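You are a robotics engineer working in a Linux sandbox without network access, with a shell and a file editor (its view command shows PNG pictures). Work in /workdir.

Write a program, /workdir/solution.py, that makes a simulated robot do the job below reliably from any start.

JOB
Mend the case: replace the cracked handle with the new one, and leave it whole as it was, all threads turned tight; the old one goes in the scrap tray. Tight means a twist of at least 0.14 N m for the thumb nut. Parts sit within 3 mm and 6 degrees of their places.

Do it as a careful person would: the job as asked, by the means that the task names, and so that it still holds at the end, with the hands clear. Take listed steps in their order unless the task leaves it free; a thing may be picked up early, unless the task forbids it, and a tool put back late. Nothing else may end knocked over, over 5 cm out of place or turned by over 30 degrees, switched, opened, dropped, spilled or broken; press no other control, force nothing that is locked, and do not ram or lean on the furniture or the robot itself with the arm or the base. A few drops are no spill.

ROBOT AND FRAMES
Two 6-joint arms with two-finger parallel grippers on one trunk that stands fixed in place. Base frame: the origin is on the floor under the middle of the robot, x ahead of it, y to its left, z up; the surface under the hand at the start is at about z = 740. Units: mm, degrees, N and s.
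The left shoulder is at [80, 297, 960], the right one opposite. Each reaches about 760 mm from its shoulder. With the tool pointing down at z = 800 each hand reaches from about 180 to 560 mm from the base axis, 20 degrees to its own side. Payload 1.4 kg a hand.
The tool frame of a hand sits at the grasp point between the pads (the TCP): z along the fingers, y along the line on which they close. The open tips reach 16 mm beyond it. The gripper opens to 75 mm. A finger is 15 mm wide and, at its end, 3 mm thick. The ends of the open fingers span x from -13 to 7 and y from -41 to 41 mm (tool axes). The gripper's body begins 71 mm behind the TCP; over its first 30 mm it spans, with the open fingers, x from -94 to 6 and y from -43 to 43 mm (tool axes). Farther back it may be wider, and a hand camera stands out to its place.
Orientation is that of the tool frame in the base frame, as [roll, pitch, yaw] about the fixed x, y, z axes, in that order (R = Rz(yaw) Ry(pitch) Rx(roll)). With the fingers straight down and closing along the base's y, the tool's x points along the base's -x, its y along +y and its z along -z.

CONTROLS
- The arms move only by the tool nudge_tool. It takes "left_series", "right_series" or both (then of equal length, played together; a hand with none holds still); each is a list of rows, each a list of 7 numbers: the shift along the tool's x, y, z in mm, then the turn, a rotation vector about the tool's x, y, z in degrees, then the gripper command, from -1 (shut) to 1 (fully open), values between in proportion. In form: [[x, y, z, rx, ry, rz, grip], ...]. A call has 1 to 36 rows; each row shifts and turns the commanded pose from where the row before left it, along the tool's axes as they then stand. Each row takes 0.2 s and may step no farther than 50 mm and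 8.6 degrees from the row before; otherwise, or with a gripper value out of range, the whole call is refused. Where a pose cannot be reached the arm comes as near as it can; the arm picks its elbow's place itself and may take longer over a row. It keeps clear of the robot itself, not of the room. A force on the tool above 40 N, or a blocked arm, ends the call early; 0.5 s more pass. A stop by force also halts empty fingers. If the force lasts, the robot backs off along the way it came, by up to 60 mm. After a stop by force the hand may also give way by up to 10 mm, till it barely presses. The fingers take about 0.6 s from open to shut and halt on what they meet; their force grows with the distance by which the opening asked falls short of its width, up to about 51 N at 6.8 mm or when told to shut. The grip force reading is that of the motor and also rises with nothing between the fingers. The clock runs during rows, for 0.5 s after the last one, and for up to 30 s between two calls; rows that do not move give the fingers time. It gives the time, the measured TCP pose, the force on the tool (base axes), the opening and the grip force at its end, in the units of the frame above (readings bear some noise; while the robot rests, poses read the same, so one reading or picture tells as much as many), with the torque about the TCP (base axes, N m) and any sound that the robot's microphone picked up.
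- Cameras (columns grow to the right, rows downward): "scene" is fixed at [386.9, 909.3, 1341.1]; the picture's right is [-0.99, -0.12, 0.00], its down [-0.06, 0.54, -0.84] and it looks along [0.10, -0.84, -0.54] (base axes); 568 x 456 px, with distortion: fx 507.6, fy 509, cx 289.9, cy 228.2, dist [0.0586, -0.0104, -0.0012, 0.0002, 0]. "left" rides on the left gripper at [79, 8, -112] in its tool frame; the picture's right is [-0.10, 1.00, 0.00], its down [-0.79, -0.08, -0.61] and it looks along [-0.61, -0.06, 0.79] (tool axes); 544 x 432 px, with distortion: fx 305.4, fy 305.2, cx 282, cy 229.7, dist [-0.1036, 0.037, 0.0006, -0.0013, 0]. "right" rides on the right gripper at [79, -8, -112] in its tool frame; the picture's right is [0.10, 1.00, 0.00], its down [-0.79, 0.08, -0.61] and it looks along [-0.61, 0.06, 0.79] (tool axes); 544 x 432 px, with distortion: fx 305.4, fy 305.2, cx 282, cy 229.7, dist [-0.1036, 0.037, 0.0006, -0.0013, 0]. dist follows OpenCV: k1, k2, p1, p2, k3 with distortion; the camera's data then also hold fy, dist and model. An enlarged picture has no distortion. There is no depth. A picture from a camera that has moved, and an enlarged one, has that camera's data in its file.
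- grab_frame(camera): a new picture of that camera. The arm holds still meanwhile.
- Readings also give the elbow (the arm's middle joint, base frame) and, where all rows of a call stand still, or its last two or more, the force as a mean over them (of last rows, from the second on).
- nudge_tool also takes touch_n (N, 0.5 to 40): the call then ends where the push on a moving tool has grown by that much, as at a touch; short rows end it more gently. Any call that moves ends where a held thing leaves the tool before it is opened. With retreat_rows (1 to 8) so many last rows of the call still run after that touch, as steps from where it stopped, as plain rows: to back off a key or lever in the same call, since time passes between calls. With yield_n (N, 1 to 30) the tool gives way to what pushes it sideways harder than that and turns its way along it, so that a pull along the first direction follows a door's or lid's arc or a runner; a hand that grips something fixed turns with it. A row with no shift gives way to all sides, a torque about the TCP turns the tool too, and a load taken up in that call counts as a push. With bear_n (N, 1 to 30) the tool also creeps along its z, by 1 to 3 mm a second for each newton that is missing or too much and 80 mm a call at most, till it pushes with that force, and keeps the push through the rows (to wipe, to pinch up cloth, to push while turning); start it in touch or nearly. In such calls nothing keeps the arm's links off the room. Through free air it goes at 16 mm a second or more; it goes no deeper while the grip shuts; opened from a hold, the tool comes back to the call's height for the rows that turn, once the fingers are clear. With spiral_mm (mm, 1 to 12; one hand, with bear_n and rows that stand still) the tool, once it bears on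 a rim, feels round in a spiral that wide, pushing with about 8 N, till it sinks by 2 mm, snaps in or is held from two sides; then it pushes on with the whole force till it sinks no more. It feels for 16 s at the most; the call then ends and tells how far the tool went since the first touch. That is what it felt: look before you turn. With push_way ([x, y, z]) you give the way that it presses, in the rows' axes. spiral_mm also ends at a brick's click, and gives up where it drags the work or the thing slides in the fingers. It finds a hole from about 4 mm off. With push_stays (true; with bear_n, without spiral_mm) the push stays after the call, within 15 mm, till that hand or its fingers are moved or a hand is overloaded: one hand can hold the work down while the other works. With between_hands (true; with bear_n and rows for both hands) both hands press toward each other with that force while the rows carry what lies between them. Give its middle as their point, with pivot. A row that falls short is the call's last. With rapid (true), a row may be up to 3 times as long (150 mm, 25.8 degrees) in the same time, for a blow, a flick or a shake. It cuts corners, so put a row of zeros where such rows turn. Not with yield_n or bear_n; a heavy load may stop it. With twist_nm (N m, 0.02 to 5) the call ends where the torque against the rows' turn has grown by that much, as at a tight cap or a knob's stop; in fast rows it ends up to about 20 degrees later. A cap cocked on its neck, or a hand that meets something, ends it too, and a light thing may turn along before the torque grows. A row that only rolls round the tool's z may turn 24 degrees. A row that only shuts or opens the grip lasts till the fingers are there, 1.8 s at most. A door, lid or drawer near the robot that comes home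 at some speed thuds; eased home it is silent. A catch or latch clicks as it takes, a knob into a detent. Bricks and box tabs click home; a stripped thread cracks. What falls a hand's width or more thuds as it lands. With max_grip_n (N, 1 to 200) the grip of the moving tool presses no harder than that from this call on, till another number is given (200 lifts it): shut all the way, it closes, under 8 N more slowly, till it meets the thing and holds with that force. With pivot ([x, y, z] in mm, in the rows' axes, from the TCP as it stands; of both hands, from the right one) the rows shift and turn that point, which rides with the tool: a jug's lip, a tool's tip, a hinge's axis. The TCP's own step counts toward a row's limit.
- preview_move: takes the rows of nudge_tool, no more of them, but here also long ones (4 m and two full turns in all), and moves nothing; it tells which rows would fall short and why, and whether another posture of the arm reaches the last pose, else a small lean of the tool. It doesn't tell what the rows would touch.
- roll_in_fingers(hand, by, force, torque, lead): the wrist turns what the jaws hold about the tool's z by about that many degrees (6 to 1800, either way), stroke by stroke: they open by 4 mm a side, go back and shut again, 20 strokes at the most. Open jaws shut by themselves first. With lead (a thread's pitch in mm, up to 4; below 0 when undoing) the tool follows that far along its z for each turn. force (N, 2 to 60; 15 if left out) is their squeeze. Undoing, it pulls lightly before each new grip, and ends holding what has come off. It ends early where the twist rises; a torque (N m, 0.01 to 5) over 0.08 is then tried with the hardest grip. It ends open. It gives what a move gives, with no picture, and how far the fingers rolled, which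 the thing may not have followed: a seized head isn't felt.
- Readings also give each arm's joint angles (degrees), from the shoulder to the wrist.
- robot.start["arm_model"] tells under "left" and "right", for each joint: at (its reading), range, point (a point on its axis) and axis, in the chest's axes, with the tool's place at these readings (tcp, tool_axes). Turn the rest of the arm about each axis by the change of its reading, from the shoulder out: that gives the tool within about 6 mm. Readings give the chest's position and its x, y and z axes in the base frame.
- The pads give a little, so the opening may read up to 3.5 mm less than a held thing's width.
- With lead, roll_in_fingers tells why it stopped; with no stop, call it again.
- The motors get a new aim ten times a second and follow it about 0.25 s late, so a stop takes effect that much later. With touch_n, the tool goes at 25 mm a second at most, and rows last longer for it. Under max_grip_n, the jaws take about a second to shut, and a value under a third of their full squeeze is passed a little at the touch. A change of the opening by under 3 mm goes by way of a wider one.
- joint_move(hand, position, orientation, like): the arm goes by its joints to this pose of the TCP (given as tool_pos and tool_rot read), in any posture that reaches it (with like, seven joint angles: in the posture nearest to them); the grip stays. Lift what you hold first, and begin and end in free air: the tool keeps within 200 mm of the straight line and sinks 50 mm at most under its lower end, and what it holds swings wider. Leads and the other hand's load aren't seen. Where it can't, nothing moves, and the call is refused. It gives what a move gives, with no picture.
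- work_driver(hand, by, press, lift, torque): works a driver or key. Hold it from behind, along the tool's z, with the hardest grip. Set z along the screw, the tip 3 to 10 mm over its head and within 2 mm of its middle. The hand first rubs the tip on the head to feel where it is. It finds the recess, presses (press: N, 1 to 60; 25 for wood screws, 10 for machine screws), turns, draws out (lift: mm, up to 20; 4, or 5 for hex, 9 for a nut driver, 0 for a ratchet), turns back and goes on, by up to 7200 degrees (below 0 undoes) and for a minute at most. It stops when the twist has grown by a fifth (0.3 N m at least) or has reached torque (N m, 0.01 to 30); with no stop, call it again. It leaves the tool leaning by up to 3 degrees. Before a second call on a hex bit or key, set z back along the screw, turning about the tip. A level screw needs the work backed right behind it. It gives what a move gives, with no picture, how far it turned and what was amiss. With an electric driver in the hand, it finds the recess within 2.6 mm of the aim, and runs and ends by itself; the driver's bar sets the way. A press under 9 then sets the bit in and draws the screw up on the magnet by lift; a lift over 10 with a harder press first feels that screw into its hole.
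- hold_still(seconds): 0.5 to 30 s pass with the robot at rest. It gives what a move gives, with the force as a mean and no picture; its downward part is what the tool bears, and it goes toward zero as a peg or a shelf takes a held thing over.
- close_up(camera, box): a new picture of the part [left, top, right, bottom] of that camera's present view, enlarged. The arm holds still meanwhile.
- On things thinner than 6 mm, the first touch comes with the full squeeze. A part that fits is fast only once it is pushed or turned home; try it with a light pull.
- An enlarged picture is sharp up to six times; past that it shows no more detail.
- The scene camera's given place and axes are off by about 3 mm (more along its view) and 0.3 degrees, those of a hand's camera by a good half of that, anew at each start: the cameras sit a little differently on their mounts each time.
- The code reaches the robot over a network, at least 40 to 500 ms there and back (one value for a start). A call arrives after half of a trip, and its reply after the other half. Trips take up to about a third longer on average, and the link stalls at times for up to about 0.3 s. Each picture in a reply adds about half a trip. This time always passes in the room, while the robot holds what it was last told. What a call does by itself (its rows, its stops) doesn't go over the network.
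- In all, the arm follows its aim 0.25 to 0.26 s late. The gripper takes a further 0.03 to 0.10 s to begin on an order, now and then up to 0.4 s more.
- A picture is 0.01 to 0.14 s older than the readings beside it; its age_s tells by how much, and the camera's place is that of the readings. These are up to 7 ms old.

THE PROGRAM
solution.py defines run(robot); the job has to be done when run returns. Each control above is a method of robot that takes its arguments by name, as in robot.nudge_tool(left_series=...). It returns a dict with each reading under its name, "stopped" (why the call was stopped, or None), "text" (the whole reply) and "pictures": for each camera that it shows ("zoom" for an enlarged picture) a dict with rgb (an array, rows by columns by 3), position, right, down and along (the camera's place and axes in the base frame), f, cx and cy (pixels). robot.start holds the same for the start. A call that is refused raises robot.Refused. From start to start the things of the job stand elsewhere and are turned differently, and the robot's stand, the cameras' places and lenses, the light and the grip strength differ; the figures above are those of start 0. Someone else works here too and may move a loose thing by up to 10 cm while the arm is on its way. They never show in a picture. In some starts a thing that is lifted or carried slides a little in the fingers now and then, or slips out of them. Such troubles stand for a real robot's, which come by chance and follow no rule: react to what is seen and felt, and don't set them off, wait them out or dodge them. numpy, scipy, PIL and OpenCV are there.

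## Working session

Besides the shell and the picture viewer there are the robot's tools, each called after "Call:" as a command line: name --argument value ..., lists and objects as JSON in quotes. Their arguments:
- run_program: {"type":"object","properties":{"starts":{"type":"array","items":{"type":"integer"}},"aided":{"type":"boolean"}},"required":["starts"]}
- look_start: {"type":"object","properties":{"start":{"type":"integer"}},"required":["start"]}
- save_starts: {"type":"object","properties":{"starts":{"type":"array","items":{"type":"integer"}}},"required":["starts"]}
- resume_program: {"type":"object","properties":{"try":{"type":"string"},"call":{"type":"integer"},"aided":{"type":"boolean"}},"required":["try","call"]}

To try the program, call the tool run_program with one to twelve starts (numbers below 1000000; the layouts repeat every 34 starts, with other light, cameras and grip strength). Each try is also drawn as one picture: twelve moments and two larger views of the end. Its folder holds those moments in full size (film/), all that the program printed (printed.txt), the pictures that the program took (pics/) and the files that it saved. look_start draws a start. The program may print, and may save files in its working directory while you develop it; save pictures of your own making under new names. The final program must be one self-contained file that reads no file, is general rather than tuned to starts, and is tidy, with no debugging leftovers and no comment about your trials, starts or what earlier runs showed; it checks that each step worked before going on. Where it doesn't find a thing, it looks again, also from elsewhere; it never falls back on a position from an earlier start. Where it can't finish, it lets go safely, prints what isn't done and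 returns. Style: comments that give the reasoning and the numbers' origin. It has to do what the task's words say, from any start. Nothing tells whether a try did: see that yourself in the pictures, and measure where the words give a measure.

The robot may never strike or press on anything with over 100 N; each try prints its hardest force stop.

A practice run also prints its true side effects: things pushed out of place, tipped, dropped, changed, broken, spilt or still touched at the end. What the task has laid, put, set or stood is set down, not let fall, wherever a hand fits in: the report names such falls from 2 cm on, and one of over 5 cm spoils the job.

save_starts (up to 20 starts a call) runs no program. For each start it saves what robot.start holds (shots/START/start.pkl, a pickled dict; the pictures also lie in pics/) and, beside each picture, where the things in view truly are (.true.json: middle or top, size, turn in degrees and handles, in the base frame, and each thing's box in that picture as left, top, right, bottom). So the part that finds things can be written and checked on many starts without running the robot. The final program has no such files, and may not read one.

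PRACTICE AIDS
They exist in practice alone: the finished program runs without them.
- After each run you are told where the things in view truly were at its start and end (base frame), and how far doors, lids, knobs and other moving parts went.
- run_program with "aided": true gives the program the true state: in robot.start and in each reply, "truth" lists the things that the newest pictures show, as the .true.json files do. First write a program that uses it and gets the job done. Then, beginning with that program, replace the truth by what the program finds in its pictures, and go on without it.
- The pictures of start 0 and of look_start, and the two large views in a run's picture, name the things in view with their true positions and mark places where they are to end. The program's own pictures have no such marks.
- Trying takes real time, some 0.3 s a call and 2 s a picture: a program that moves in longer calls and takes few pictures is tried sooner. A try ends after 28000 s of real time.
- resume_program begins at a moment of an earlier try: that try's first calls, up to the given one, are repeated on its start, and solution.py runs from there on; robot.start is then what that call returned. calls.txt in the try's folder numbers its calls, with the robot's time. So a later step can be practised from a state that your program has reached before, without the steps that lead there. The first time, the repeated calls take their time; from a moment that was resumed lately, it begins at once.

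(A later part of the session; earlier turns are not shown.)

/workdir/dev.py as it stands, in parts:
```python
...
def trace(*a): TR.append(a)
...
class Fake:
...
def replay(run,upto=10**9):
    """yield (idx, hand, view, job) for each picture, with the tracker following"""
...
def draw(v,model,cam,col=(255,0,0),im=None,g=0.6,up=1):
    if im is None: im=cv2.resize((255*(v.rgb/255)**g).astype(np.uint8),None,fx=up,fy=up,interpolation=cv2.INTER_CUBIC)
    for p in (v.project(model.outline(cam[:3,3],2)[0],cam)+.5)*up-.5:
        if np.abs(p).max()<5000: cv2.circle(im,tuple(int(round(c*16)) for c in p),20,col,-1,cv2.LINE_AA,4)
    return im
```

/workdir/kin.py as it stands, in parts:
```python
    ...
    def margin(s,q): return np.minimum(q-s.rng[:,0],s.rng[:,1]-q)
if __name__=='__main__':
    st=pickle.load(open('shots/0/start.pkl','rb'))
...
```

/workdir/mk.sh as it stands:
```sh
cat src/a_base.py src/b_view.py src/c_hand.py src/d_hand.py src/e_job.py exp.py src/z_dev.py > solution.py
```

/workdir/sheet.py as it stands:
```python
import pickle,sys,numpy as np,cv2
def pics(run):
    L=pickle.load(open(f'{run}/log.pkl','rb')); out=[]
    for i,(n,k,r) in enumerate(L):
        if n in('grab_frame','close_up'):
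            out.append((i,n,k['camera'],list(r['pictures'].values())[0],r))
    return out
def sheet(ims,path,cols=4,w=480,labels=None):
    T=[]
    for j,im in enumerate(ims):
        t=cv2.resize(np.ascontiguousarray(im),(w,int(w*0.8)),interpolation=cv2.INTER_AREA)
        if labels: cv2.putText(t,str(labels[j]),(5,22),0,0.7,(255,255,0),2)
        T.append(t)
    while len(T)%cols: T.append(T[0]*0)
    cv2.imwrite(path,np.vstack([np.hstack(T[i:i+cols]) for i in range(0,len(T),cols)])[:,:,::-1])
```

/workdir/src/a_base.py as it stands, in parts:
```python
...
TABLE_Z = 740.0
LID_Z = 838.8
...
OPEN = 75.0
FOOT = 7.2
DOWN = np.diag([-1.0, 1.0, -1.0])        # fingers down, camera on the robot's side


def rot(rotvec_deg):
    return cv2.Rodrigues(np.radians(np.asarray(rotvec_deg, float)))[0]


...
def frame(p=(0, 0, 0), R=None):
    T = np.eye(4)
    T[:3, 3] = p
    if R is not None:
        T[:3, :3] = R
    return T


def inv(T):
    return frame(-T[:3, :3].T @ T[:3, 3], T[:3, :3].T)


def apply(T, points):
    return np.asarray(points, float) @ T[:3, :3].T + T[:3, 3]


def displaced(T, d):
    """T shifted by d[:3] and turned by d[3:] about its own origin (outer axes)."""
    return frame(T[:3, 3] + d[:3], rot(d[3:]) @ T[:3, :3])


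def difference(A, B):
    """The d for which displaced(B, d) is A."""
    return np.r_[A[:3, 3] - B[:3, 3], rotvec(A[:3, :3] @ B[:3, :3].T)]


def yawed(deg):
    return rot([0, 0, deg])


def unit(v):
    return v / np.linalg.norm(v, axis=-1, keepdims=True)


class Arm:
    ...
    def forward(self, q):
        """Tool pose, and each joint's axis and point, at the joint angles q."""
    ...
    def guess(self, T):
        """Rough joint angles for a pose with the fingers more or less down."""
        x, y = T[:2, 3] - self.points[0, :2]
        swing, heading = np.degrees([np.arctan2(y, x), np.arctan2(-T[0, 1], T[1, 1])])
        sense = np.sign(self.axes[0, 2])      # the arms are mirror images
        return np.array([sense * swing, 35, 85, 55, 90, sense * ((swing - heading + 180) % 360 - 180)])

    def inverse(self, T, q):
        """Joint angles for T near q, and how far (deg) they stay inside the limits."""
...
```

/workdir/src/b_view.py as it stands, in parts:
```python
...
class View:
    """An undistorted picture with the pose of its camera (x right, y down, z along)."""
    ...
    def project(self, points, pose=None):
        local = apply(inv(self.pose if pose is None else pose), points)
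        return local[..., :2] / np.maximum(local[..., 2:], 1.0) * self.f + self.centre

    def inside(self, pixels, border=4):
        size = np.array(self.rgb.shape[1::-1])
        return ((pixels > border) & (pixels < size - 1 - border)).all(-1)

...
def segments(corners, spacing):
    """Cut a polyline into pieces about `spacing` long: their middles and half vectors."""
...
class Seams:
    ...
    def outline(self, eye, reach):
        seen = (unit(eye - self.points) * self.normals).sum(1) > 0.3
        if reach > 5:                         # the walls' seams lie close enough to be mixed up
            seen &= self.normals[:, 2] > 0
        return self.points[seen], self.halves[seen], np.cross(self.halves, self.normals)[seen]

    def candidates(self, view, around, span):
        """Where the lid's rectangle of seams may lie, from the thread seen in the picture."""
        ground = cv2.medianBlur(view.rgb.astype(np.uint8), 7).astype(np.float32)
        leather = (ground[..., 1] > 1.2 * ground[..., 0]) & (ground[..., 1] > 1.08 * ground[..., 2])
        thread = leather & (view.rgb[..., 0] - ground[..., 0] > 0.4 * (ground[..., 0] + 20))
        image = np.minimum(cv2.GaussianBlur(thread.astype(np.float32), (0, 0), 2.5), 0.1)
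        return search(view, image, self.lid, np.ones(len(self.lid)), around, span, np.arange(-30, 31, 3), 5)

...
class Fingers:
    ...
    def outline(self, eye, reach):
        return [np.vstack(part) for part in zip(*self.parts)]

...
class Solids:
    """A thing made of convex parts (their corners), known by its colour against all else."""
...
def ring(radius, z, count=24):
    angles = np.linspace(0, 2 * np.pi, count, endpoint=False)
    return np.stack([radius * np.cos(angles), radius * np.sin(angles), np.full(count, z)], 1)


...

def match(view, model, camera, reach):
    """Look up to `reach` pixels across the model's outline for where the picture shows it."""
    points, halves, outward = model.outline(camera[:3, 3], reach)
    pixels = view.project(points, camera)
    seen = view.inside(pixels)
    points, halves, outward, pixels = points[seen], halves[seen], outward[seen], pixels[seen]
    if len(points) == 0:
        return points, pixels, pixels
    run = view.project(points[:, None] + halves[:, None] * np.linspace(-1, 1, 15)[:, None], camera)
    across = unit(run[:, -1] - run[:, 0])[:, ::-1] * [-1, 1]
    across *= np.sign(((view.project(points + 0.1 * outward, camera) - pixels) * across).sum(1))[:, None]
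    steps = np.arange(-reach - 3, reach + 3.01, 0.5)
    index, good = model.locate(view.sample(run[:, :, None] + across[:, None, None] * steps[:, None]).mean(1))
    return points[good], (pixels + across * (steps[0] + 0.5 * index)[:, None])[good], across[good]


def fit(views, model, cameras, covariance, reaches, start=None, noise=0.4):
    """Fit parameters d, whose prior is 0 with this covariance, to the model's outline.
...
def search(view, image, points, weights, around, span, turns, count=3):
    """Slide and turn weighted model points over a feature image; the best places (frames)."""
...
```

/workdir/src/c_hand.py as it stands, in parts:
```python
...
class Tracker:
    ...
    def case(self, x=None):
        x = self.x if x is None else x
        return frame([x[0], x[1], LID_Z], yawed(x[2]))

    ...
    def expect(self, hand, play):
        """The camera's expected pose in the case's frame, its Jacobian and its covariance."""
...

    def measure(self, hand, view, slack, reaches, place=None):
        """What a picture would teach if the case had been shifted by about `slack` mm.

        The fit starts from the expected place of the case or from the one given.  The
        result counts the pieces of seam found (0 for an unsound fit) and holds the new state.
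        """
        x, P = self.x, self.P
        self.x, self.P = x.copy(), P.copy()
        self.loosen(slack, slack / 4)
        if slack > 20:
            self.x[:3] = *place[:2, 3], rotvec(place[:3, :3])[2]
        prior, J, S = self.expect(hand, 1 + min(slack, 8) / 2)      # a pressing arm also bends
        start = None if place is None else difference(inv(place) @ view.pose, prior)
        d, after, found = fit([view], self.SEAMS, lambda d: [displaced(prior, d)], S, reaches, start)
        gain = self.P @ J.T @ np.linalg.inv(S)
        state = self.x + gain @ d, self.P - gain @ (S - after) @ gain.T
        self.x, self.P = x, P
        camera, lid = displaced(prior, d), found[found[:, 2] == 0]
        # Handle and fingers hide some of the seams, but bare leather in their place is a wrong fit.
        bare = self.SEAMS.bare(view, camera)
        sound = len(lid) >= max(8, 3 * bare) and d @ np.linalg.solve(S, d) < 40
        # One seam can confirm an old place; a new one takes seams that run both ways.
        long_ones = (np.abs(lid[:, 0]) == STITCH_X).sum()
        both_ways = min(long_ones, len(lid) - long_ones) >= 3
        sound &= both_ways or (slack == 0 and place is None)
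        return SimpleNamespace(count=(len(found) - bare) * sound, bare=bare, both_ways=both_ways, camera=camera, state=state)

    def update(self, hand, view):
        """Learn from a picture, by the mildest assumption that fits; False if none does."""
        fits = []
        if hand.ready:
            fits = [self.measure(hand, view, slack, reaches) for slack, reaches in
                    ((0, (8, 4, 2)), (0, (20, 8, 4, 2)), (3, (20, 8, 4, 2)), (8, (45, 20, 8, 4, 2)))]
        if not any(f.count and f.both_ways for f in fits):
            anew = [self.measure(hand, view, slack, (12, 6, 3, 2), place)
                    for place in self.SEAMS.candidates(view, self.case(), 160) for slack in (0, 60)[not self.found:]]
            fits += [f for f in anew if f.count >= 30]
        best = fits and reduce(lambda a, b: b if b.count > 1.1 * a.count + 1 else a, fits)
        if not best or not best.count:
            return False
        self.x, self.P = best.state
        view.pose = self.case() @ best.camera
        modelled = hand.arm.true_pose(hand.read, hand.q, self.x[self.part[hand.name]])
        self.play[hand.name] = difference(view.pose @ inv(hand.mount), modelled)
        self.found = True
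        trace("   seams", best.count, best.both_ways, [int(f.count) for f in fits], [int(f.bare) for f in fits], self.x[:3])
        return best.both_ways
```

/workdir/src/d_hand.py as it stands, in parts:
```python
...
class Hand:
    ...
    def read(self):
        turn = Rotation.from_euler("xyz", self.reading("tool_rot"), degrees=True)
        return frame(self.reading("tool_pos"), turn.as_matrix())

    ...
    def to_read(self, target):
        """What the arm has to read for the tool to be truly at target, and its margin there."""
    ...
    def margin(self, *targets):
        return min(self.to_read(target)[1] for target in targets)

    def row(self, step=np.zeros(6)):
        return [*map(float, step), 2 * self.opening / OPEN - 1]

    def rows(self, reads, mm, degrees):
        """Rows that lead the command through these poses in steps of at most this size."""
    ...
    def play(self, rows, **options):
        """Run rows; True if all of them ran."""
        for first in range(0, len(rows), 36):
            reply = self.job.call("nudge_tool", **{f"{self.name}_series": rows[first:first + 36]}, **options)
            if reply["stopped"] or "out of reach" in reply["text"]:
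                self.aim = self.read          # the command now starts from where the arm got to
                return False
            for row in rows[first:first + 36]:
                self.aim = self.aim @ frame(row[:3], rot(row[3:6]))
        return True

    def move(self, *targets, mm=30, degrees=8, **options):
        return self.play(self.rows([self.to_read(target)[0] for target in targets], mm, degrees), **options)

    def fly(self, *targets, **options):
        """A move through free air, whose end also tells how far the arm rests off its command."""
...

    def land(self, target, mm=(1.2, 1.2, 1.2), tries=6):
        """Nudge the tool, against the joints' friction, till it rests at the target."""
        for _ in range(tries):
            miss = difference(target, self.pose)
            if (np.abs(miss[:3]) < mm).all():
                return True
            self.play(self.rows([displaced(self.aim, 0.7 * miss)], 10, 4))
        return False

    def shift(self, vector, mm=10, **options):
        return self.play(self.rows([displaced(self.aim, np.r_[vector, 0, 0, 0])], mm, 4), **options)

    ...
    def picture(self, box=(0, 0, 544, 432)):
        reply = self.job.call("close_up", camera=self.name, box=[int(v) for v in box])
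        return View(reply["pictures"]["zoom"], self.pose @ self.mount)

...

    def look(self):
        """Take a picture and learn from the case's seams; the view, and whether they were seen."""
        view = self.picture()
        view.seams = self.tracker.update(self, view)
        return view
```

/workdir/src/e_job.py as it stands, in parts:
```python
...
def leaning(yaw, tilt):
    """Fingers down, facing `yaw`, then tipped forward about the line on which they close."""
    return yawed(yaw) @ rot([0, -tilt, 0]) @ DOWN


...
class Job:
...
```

View /workdir/v/a.png

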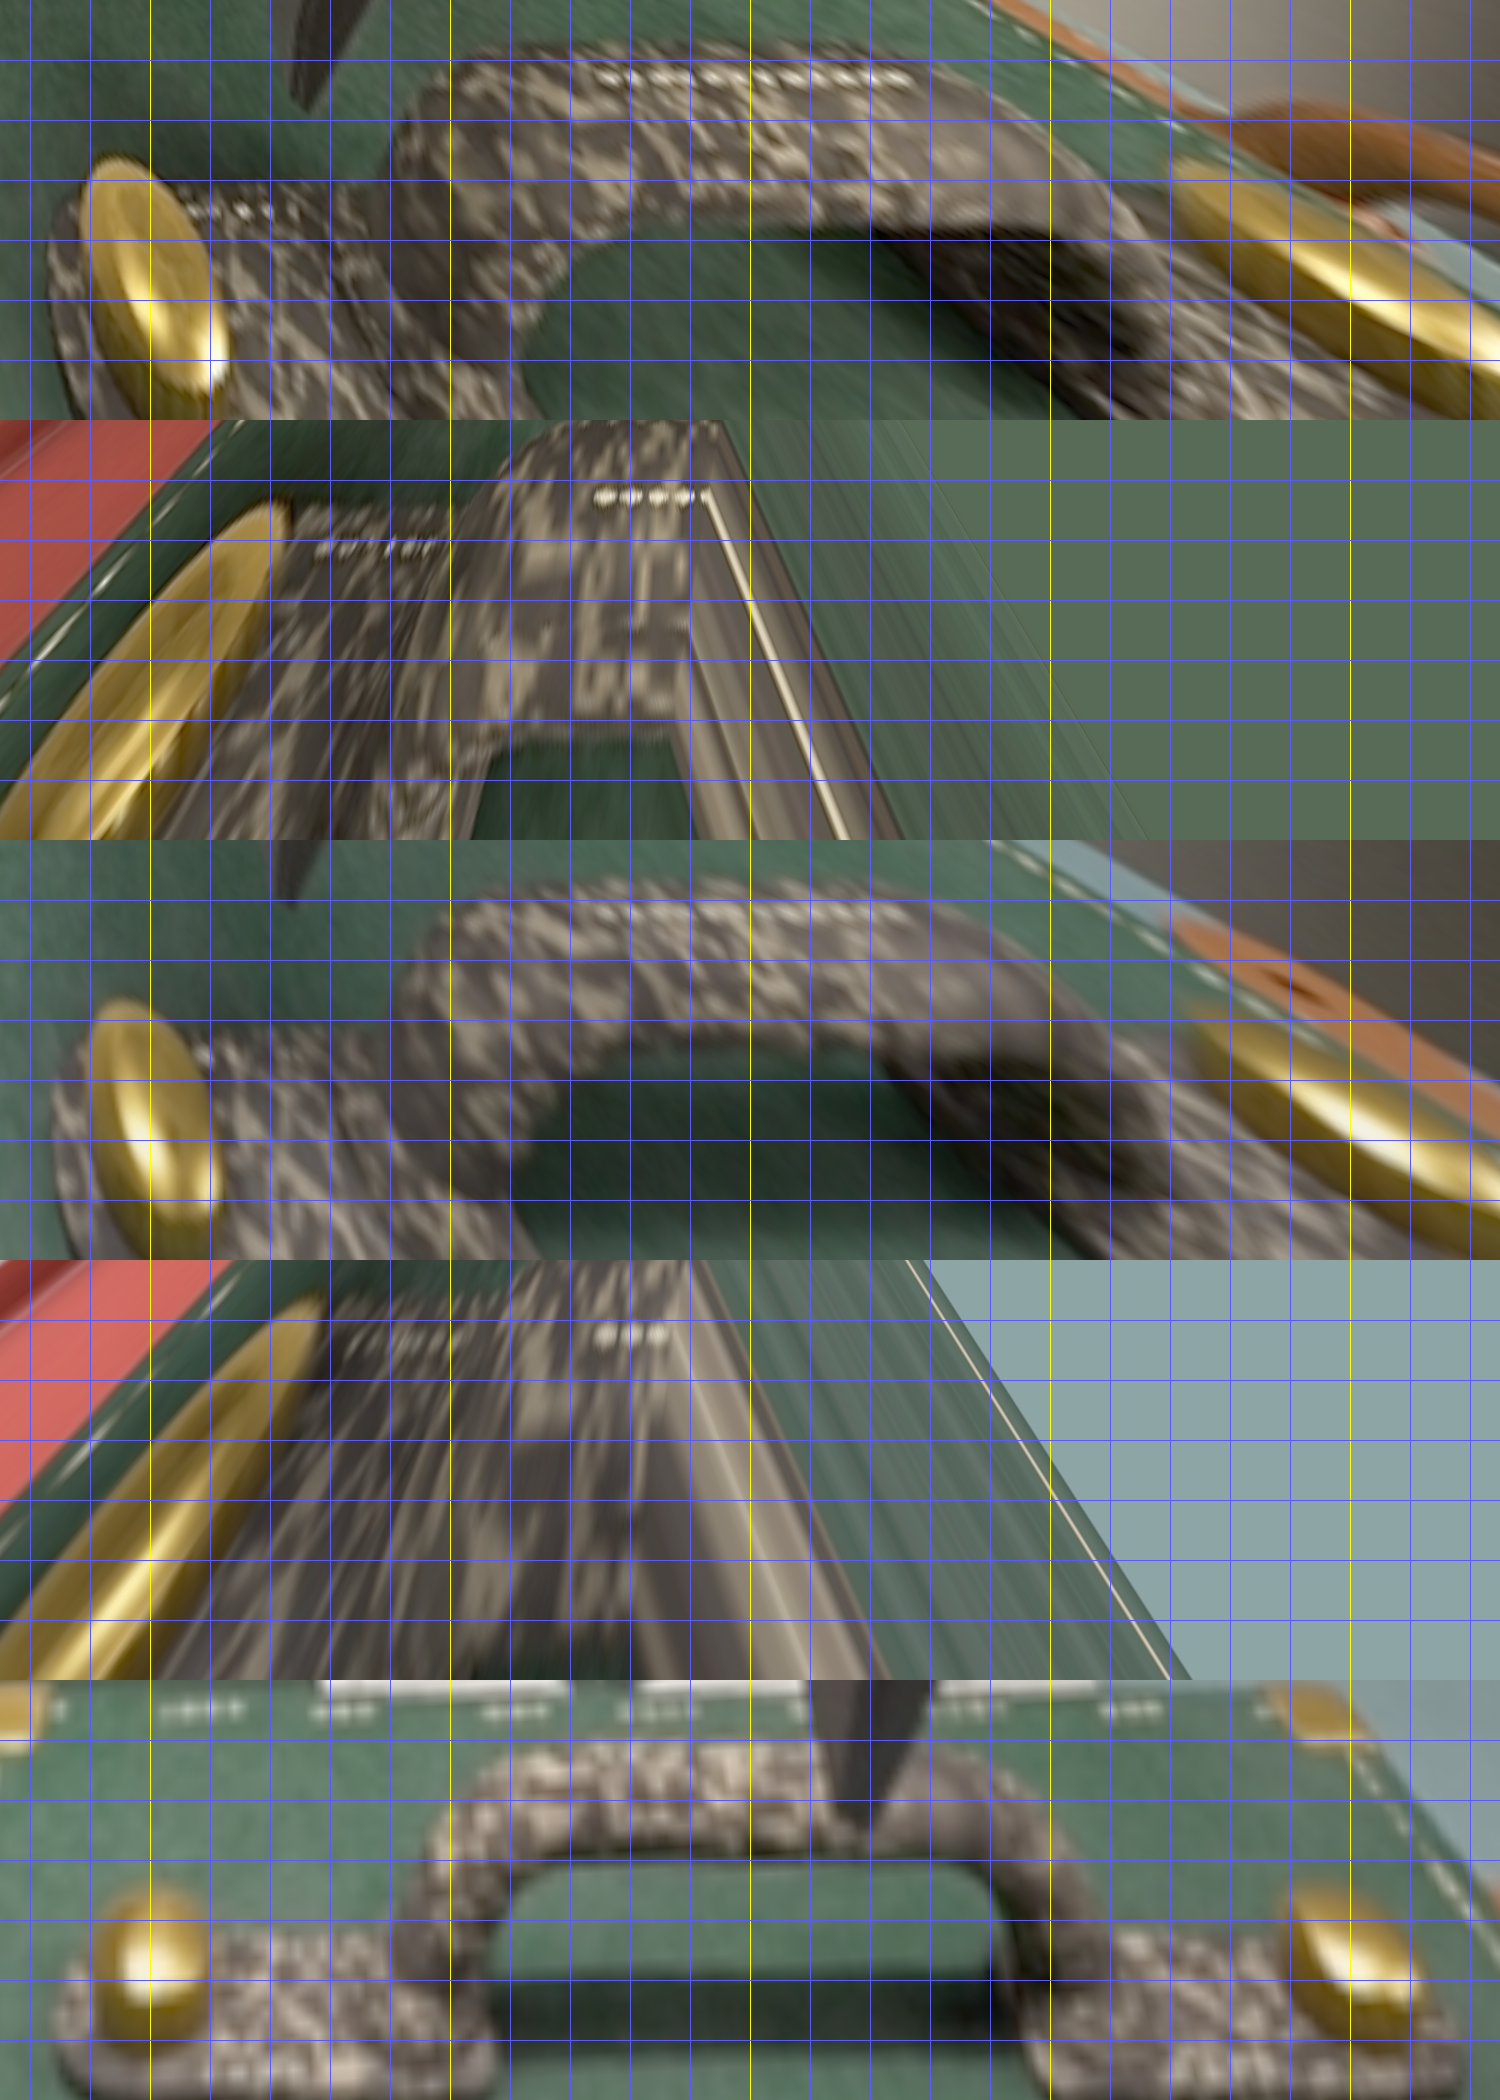

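```bash
cd /workdir && python - <<'E'
s=open('src/b_view.py').read()
s=s.replace('''def match(view, model''','''def brownness(rgb):
    """Either handle is redder than the teal table, the green lid and, by less, the floor."""
    return np.clip(np.log((rgb[..., 0] + 6) / (rgb[..., 1] + 6)), -0.4, 0.5)


def handle_parts():
    """A handle's feet and the pieces of its arch; x runs along it, z up from its underside."""
    sole = [(102 + x, y) for x, y, _ in ring(14, 0) if x > -1] + [(43, 11), (43, -11), (46, 14), (46, -14)]
    feet = [np.array([(s * x, y, z) for x, y in sole for z in (0.5, FOOT - 0.5)]) for s in (1, -1)]
    half = np.array([(52, 0, FOOT), (51, 0, 20), (46, 0, 31), (38, 0, 37.5), (27, 0, BAR_Z)])
    spine = np.vstack([half, half[::-1] * [-1, 1, 1]])
    hoops = [point + ring(BAR_RADIUS, 0, 16)[:, :2] @ [[0, 1, 0], np.cross([0, 1, 0], way)]
             for point, way in zip(spine, unit(np.gradient(spine, axis=0)))]
    return feet + [np.vstack(pair) for pair in zip(hoops, hoops[1:])]


HANDLE = Solids(handle_parts(), brownness, 0.2, 5)


def match(view, model''')
open('src/b_view.py','w').write(s)
s=open('src/a_base.py').read()
s=s.replace("FOOT = 7.2\n","FOOT = 7.2\nBAR_Z, BAR_RADIUS = 40.0, 7.3\n")
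open('src/a_base.py','w').write(s)
E
cat > t4.py <<'E'
from dev import *
import json,glob
def bar_grip(flip,pitch,roll,along=0):
    return frame([0,0,0],yawed(flip))@frame([along,0,BAR_Z],rot([roll,0,0])@leaning(0,pitch))@frame([4,0,-2])
G=sorted([(np.hypot(p-5,1.3*r),f,p,r) for f in (0,180) for p in range(-25,46,5) for r in range(-40,41,5)])
def plan(j,A,B,za,zb):
    for c,f,p,r in G:
        if c>45: return None
        g=bar_grip(f,p,r)
        for h in (j.left,j.right):
            m=lambda T: h.arm.inverse(T@g,h.arm.guess(T@g))[1]>6
            if m(frame([0,0,za])@A) and m(A):
                for fb in (0,180):
                    BB=B@frame(R=yawed(fb))
                    if m(frame([0,0,zb])@BB) and m(BB): return h.name[0],f,p,r,fb
seen={}
for s in range(34):
    st=pickle.load(open(f'shots/{s}/start.pkl','rb')); j=Job(Fake(st))
    d={}
    for f in glob.glob(f'shots/{s}/pics/*.true.json'):
        for t in json.load(open(f))['things']:
            if 'centre' in t: d[t['name']]=t
    cx,cy=d['case']['centre'][0]+2,d['case']['centre'][1]
    C=frame([cx,cy,LID_Z],yawed(90)); Tr=frame([cx-50,cy-245,744]); N=frame(d['handle']['centre'][:2]+[740],yawed(d['handle']['yaw']))
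    k=(round(cx/5),cy)
    if k not in seen: seen[k]=plan(j,C,Tr,26,120)
    print(s,(cx,cy),'old',seen[k],'new',d['handle']['centre'][:2],d['handle']['yaw'],plan(j,N,C,125,26))
E
time python t4.py
```

```text
0 (515.0, 150.0) old ('l', 180, 30, -5, 180) new [548.0, 412.0] 152.0 ('l', 180, 10, 5, 0)
1 (415.0, 150.0) old ('l', 0, 5, -5, 0) new [385.0, 408.0] -11.0 ('l', 0, 5, 0, 0)
2 (415.0, 0.0) old ('r', 0, 5, 0, 0) new [432.0, 291.0] 4.0 ('l', 0, 5, 0, 180)
3 (465.0, 0.0) old ('r', 0, 10, -5, 0) new [391.0, 186.0] -173.0 ('l', 180, 10, 5, 0)
4 (465.0, 50.0) old ('r', 0, 20, -5, 0) new [417.0, 334.0] 4.0 ('l', 0, 10, 0, 180)
5 (415.0, 50.0) old ('r', 0, 10, -5, 0) new [464.0, 292.0] -149.0 ('l', 180, 5, 0, 0)
6 (515.0, 150.0) old ('l', 180, 30, -5, 180) new [470.0, 377.0] 16.0 ('l', 0, 0, 0, 0)
7 (416.0, -50.0) old ('r', 0, 5, 0, 0) new [438.0, 227.0] -16.0 ('l', 0, 10, 5, 180)
8 (466.0, -50.0) old ('r', 0, 10, 0, 0) new [452.0, 229.0] -164.0 ('l', 180, 20, 5, 0)
9 (415.0, 50.0) old ('r', 0, 10, -5, 0) new [319.0, 311.0] 157.0 ('l', 180, 5, 0, 0)
10 (465.0, 100.0) old ('r', 0, 25, -10, 0) new [501.0, 294.0] -8.0 ('l', 0, 5, 0, 180)
11 (415.0, -50.0) old ('r', 0, 5, 0, 0) new [435.0, 172.0] -3.0 ('l', 0, 10, 5, 180)
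12 (515.0, 50.0) old ('r', 0, 20, -15, 0) new [516.0, 292.0] -8.0 ('l', 0, 15, 5, 180)
13 (415.0, 100.0) old ('r', 0, 20, -5, 0) new [429.0, 344.0] 160.0 ('l', 180, 5, 0, 0)
14 (515.0, 100.0) old ('r', 0, 30, -15, 0) new [517.0, 345.0] 139.0 ('l', 180, 5, 5, 0)
15 (415.0, 0.0) old ('r', 0, 5, 0, 0) new [304.0, 194.0] -11.0 ('l', 0, 5, 0, 180)
16 (465.0, 100.0) old ('r', 0, 25, -10, 0) new [456.0, 365.0] 169.0 ('l', 180, 5, 0, 0)
17 (415.0, 0.0) old ('r', 0, 5, 0, 0) new [329.0, 263.0] 18.0 ('l', 0, 5, 0, 180)
18 (465.0, 100.0) old ('r', 0, 25, -10, 0) new [400.0, 324.0] -12.0 ('l', 0, 5, 0, 180)
19 (465.0, 50.0) old ('r', 0, 20, -5, 0) new [486.0, 282.0] -164.0 ('l', 180, 10, 0, 0)
20 (415.0, 50.0) old ('r', 0, 10, -5, 0) new [439.0, 264.0] -161.0 ('l', 180, 5, 0, 0)
21 (515.0, 50.0) old ('r', 0, 20, -15, 0) new [515.0, 303.0] 7.0 ('l', 0, 15, 5, 180)
22 (465.0, 100.0) old ('r', 0, 25, -10, 0) new [364.0, 315.0] 5.0 ('l', 0, 5, 0, 180)
23 (515.0, 100.0) old ('r', 0, 30, -15, 0) new [494.0, 320.0] 8.0 ('l', 0, 5, -5, 0)
24 (416.0, -50.0) old ('r', 0, 5, 0, 0) new [296.0, 197.0] 165.0 ('l', 180, 10, 5, 0)
25 (415.0, 100.0) old ('r', 0, 20, -5, 0) new [439.0, 380.0] -168.0 ('l', 180, 5, 0, 0)
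26 (515.0, 100.0) old ('r', 0, 30, -15, 0) new [411.0, 348.0] -160.0 ('l', 180, 5, -5, 180)
27 (415.0, 50.0) old ('r', 0, 10, -5, 0) new [293.0, 249.0] -14.0 ('l', 0, 5, 0, 180)
28 (465.0, 150.0) old ('l', 180, 20, -5, 180) new [446.0, 429.0] -5.0 ('l', 0, 5, 0, 0)
29 (466.0, -50.0) old ('r', 0, 10, 0, 0) new [461.0, 211.0] 15.0 ('l', 0, 20, 5, 180)
30 (415.0, -50.0) old ('r', 0, 5, 0, 0) new [348.0, 170.0] 158.0 ('l', 180, 10, 5, 0)
31 (465.0, 100.0) old ('r', 0, 25, -10, 0) new [369.0, 372.0] 21.0 ('l', 0, 5, 0, 180)
32 (415.0, 50.0) old ('r', 0, 10, -5, 0) new [396.0, 277.0] -16.0 ('l', 0, 5, 0, 180)
33 (415.0, 150.0) old ('l', 0, 5, -5, 0) new [313.0, 406.0] -1.0 ('l', 0, 5, 0, 0)
real	0m13.001s
user	0m12.455s
sys	0m0.225s
```

```bash
cd /workdir && python - <<'E'
s=open('src/c_hand.py').read()
s=s.replace('''def measure(self, hand, view, slack, reaches, place=None):
        """What a picture would teach if the case had been shifted by about `slack` mm.

        The fit starts from the expected place of the case or from the one given.  The
''','''def measure(self, hand, view, slack, play, reaches, place=None):
        """What a picture would teach if the case had been shifted by about `slack` mm.

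        The fit starts from the expected place of the case or from the one given.  The
''').replace("self.expect(hand, 1 + min(slack, 8) / 2)      # a pressing arm also bends","self.expect(hand, play)")
a=s.index('    def update(self, hand, view'); b=s.index('        best = fits and reduce')
s=s[:a]+'''    def update(self, hand, view, touching):
        """Learn from a picture, by the mildest assumption that fits; False if none does."""
        play, fits = 5 if touching else 1, []          # an arm that pushes or pulls bends unread
        if hand.ready:
            fits = [self.measure(hand, view, slack, max(play, 1 + slack / 2), reaches) for slack, reaches in
                    ((0, (8, 4, 2)), (0, (20, 8, 4, 2)), (3, (20, 8, 4, 2)), (8, (45, 20, 8, 4, 2)))]
        if not any(f.count and f.both_ways for f in fits) and (hand.near_case() or not hand.ready):
            anew = [self.measure(hand, view, slack, play, (12, 6, 3, 2), place)
                    for place in self.SEAMS.candidates(view, self.case(), 160) for slack in (0, 60)[not self.found:]]
            fits += [f for f in anew if f.count >= 30]
'''+s[b:]
s=s.replace('''        if not best or not best.count:
            return False''','''        if not best or not best.count:
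            trace("   seams NONE", [int(f.bare) for f in fits])
            return False''').replace('''[int(f.count) for f in fits], [int(f.bare) for f in fits], self.x[:3])''','''[int(f.count) for f in fits], best.bare, self.x[:3], self.play[hand.name])''')
open('src/c_hand.py','w').write(s)

s=open('src/d_hand.py').read()
s=s.replace('''    def look(self):
        """Take a picture and learn from the case's seams; the view, and whether they were seen."""
        view = self.picture()
        view.seams = self.tracker.update(self, view)
''','''    def near_case(self):
        """Whether a good part of the lid is expected in the camera's view."""
        return (View.corners(self.lens, inv(self.tracker.case()) @ self.pose @ self.mount)).sum() >= 20

    def look(self, touching=False):
        """Take a picture and learn from the case's seams; its .seams tells if they were seen."""
        view = self.picture()
        view.seams = self.tracker.update(self, view, touching)
''')
a=s.index('    def near_case(self'); b=s.index('    def look(self')
s=s[:a]+s[b:]
s=s.replace('''    def row(self, step''','''    def within_reach(self, target):
        """The target, drawn back toward the shoulder if the arm does not reach it."""
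        inward = unit(np.r_[self.arm.points[0, :2] - target[:2, 3], 0])
        for back in range(0, 200, 10):
            near = shifted(target, inward * back)
            if self.margin(near) > 2:
                break
        return near

    def row(self, step''')
s=s.replace('''    def land(self, target''','''    def travel(self, target):
        """A long move high over the table, by way of the joints so that the wrist turns the open way."""
        read = self.to_read(target)[0]
        q = self.arm.inverse(read, self.arm.guess(read))[0]
        count = int(np.abs(q - self.q).max() / 25) + 1
        reads = [self.arm.forward(self.q + (q - self.q) * k / count)[0] for k in range(1, count)]
        for between in reads:
            between[2, 3] = max(between[2, 3], min(self.read[2, 3], read[2, 3]))
        if not self.play(self.rows(reads + [read], 40, 8)):
            self.move(target)
        self.aim = displaced(self.aim, 0.5 * difference(self.read, self.aim))

    def land(self, target''')
s=s.replace('''                return True
            self.play(self.rows([displaced(self.aim, 0.7 * miss)], 10, 4))
        return False
''','''                return True
            if np.linalg.norm(self.aim[:3, 3] - self.read[:3, 3]) > 12:
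                break                         # friction holds it back by less: it has met something
            self.play(self.rows([displaced(self.aim, 0.7 * miss)], 10, 4))
        return False
''').replace("displaced(self.aim, np.r_[vector, 0, 0, 0])","shifted(self.aim, vector)")
open('src/d_hand.py','w').write(s)
s=open('src/c_hand.py').read()
s=s.replace("and (hand.near_case() or not hand.ready):","and (in_view >= 20 or not hand.ready):").replace('''        if not any(f.count and f.both_ways''','''        in_view = view.inside(view.project(apply(self.case(), self.SEAMS.lid))).sum()
        if not any(f.count and f.both_ways''')
open('src/c_hand.py','w').write(s)
s=open('src/a_base.py').read()
s=s.replace('''def difference(A, B):''','''def shifted(T, vector):
    return frame(T[:3, 3] + vector, T[:3, :3])


def raised(T, mm):
    return shifted(T, [0, 0, mm])


def difference(A, B):''').replace('''def unit(v):''','''def heading(T):
    return np.degrees(np.arctan2(T[1, 0], T[0, 0]))


def apart(A, B):
    return np.linalg.norm(A[:3, 3] - B[:3, 3])


def unit(v):''').replace("FOOT = 7.2\n","FOOT = 7.2\nSTUD_TOP = 13.0\nTRAY_FLOOR, TRAY_RIM = 4.0, 30.0\n")
open('src/a_base.py','w').write(s)

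s=open('src/b_view.py').read()
s=s.replace('''def match(view, model''','''def redness(rgb):
    return np.clip(np.log((rgb[..., 0] + 6) / (rgb[..., 1] + 6)), 0, 1)


TRAY = Solids([np.vstack([ring(10, TRAY_RIM - 1, 12) + [130 * i, 47.5 * k, 0] for i in (1, -1) for k in (1, -1)]
                         + [[(136 * i, 53 * k, 0) for i in (1, -1) for k in (1, -1)]])], redness, 0.35, 10)


def match(view, model''')
s+='''

def find_on_table(view, model, mask, inner, outer, around, span):
    """The best fit of a model standing on the table: its frame and the share of its outline found.

    The search wants the points `inner` on the colour mask, and the points `outer` off it.
    """
    image = cv2.GaussianBlur(mask.astype(np.float32), (0, 0), 1.5)
    weights = np.r_[np.full(len(inner), 1 / len(inner)), np.full(len(outer), -1 / len(outer))]
    places = search(view, image, np.vstack([inner, outer]), weights, around, span, np.arange(-90, 90, 6))
    return max((refit_on_table(view, model, place, 8) for place in places), key=lambda result: result[1])


def refit_on_table(view, model, place, mm):
    def moved(d):
        return displaced(place, np.r_[d[:2], 0, 0, 0, d[2]])

    reach = np.clip(2 * mm * view.f / apart(place, view.pose), 8, 40)
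    d, _, found = fit([view], model, lambda d: [inv(moved(d)) @ view.pose], np.diag([mm, mm, mm / 2]) ** 2.0,
                      (reach, reach / 2, 4, 3), noise=1.0)
    return moved(d), len(found) / len(model.outline((inv(moved(d)) @ view.pose)[:3, 3], 3)[0])


def find_tray(view, around):
    r, g, b = np.moveaxis(view.rgb, -1, 0)
    inner = np.array([(x, y, 20) for x in range(-125, 126, 50) for y in (-40, 0, 40)])
    outer = segments([(155, 72, 20), (-155, 72, 20), (-155, -72, 20), (155, -72, 20), (155, 72, 20)], 50)[0]
    return find_on_table(view, TRAY, (r > 1.6 * g) & (g < 1.35 * b), inner, outer, around, 160)


def find_new_handle(view, around):
    r, g, b = np.moveaxis(view.rgb, -1, 0)
    inner = np.array([(x, 0, BAR_Z if abs(x) < 45 else FOOT) for x in (-110, -90, -75, -36, -18, 0, 18, 36, 75, 90, 110)])
    outer = np.array([(x, y, 0) for x in (-100, -75, 75, 100) for y in (-24, 24)] + [(-128, 0, 0), (128, 0, 0)])
    return find_on_table(view, HANDLE, (r > 1.35 * g) & (g > 1.2 * b), inner, outer, around, 200)
'''
open('src/b_view.py','w').write(s)
E
cat > t5.py <<'E'
from dev import *
import glob
def truth(s):
    d={}
    for f in glob.glob(f'shots/{s%34}/pics/*.true.json'):
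        for t in json.load(open(f))['things']:
            if 'centre' in t: d[t['name']]=t
    return d
if __name__=='__main__':
  ims=[];lab=[]
  for s in (0,1,3,7,8,9,12,14,15,24,28,30):
    d=truth(s)
    for i,h,v,j in replay(f'runs/009_start{s}'):
        C=j.tracker.case(); off=np.array(d['case']['centre'][:2])+[2,0]-C[:2,3]
        t=time.time()
        if i==6:
            P,sh=find_new_handle(v,C@frame([-30,240,TABLE_Z-LID_Z])); print(s,'handle',P[:2,3]+off-d['handle']['centre'][:2],round((heading(P)-d['handle']['yaw']+90)%180-90,1),round(sh,2),round(time.time()-t,2),end=' | ')
            ims.append(draw(v,HANDLE,inv(P)@v.pose,(0,255,255))); lab.append(s)
        if i==10:
            P,sh=find_tray(v,C@frame([-50,-245,TABLE_Z-LID_Z])); print('tray',P[:2,3]+off-d['scrap tray']['centre'][:2],round(heading(P),1),round(sh,2),round(time.time()-t,2))
            ims.append(draw(v,TRAY,inv(P)@v.pose,(0,255,255))); lab.append(s)
  sheet(ims,'v/a.png',cols=6,w=330,labels=lab)
E
python t5.py
```

```text
0 handle [ 0.43 -0.76] -0.3 0.92 0.45 | tray [151.68   2.83] 1.2 0.12 0.34
1 handle [-2.67 -0.4 ] 0.4 0.58 0.46 | tray [76.81 -0.4 ] 0.1 0.01 0.38
3 handle [-0.8   0.03] 0.0 0.76 0.45 | tray [105.33  46.97] 25.2 0.0 0.32
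7 handle [-1.84  0.05] 0.1 0.85 0.43 | tray [-162.69 -159.22] -90.9 0.0 0.34
8 handle [ 2.27 -0.13] -0.0 0.99 0.43 | tray [-0.19 14.71] 16.6 0.01 0.32
9 handle [-0.28  0.82] -1.1 0.36 0.38 | tray [-159.86 -160.03] -90.0 0.0 0.29
12 handle [-1.18 -0.56] -0.5 0.98 0.39 | tray [146.29  51.54] 54.5 0.0 0.3
14 handle [-4.61 -0.89] 1.1 0.89 0.42 | tray [-0.16  1.07] -0.1 0.43 0.31
15 handle [ 0.48 -0.08] 0.1 0.41 0.41 | tray [-158.65 -160.27] -89.7 0.0 0.31
24 handle [1.62 1.34] -1.5 0.37 0.43 | tray [157.95 161.26] 48.1 0.01 0.32
28 handle [-3.23 -0.51] -0.1 0.86 0.44 | tray [142.88   6.44] 8.8 0.08 0.39
30 handle [-1.88 -0.67] 0.1 0.5 0.43 | tray [ 99.51 128.1 ] -90.1 0.0 0.33
```

View /workdir/v/a.png

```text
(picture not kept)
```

```bash
cd /workdir && sed -i 's/if i==10:/if i==9:/' t5.py && python t5.py | sed 's/.*| //'
```

```text
tray [15.53  1.17] 0.1 0.55 0.34
tray [ 4.01 -0.27] 1.2 0.55 0.39
tray [29.33  0.32] -0.0 0.33 0.34
tray [21.37  2.41] -0.6 0.18 0.31
tray [91.85  3.21] -0.5 0.24 0.29
tray [117.33   1.76] -0.0 0.4 0.29
tray [-11.38   4.99] -0.1 0.36 0.31
tray [-2.41  1.31] -0.1 0.78 0.31
tray [45.19  1.15] 1.8 0.18 0.31
tray [22.84  1.54] -0.4 0.29 0.34
tray [67.74  2.26] 1.2 0.41 0.33
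tray [117.24   4.83] -0.2 0.18 0.33
```

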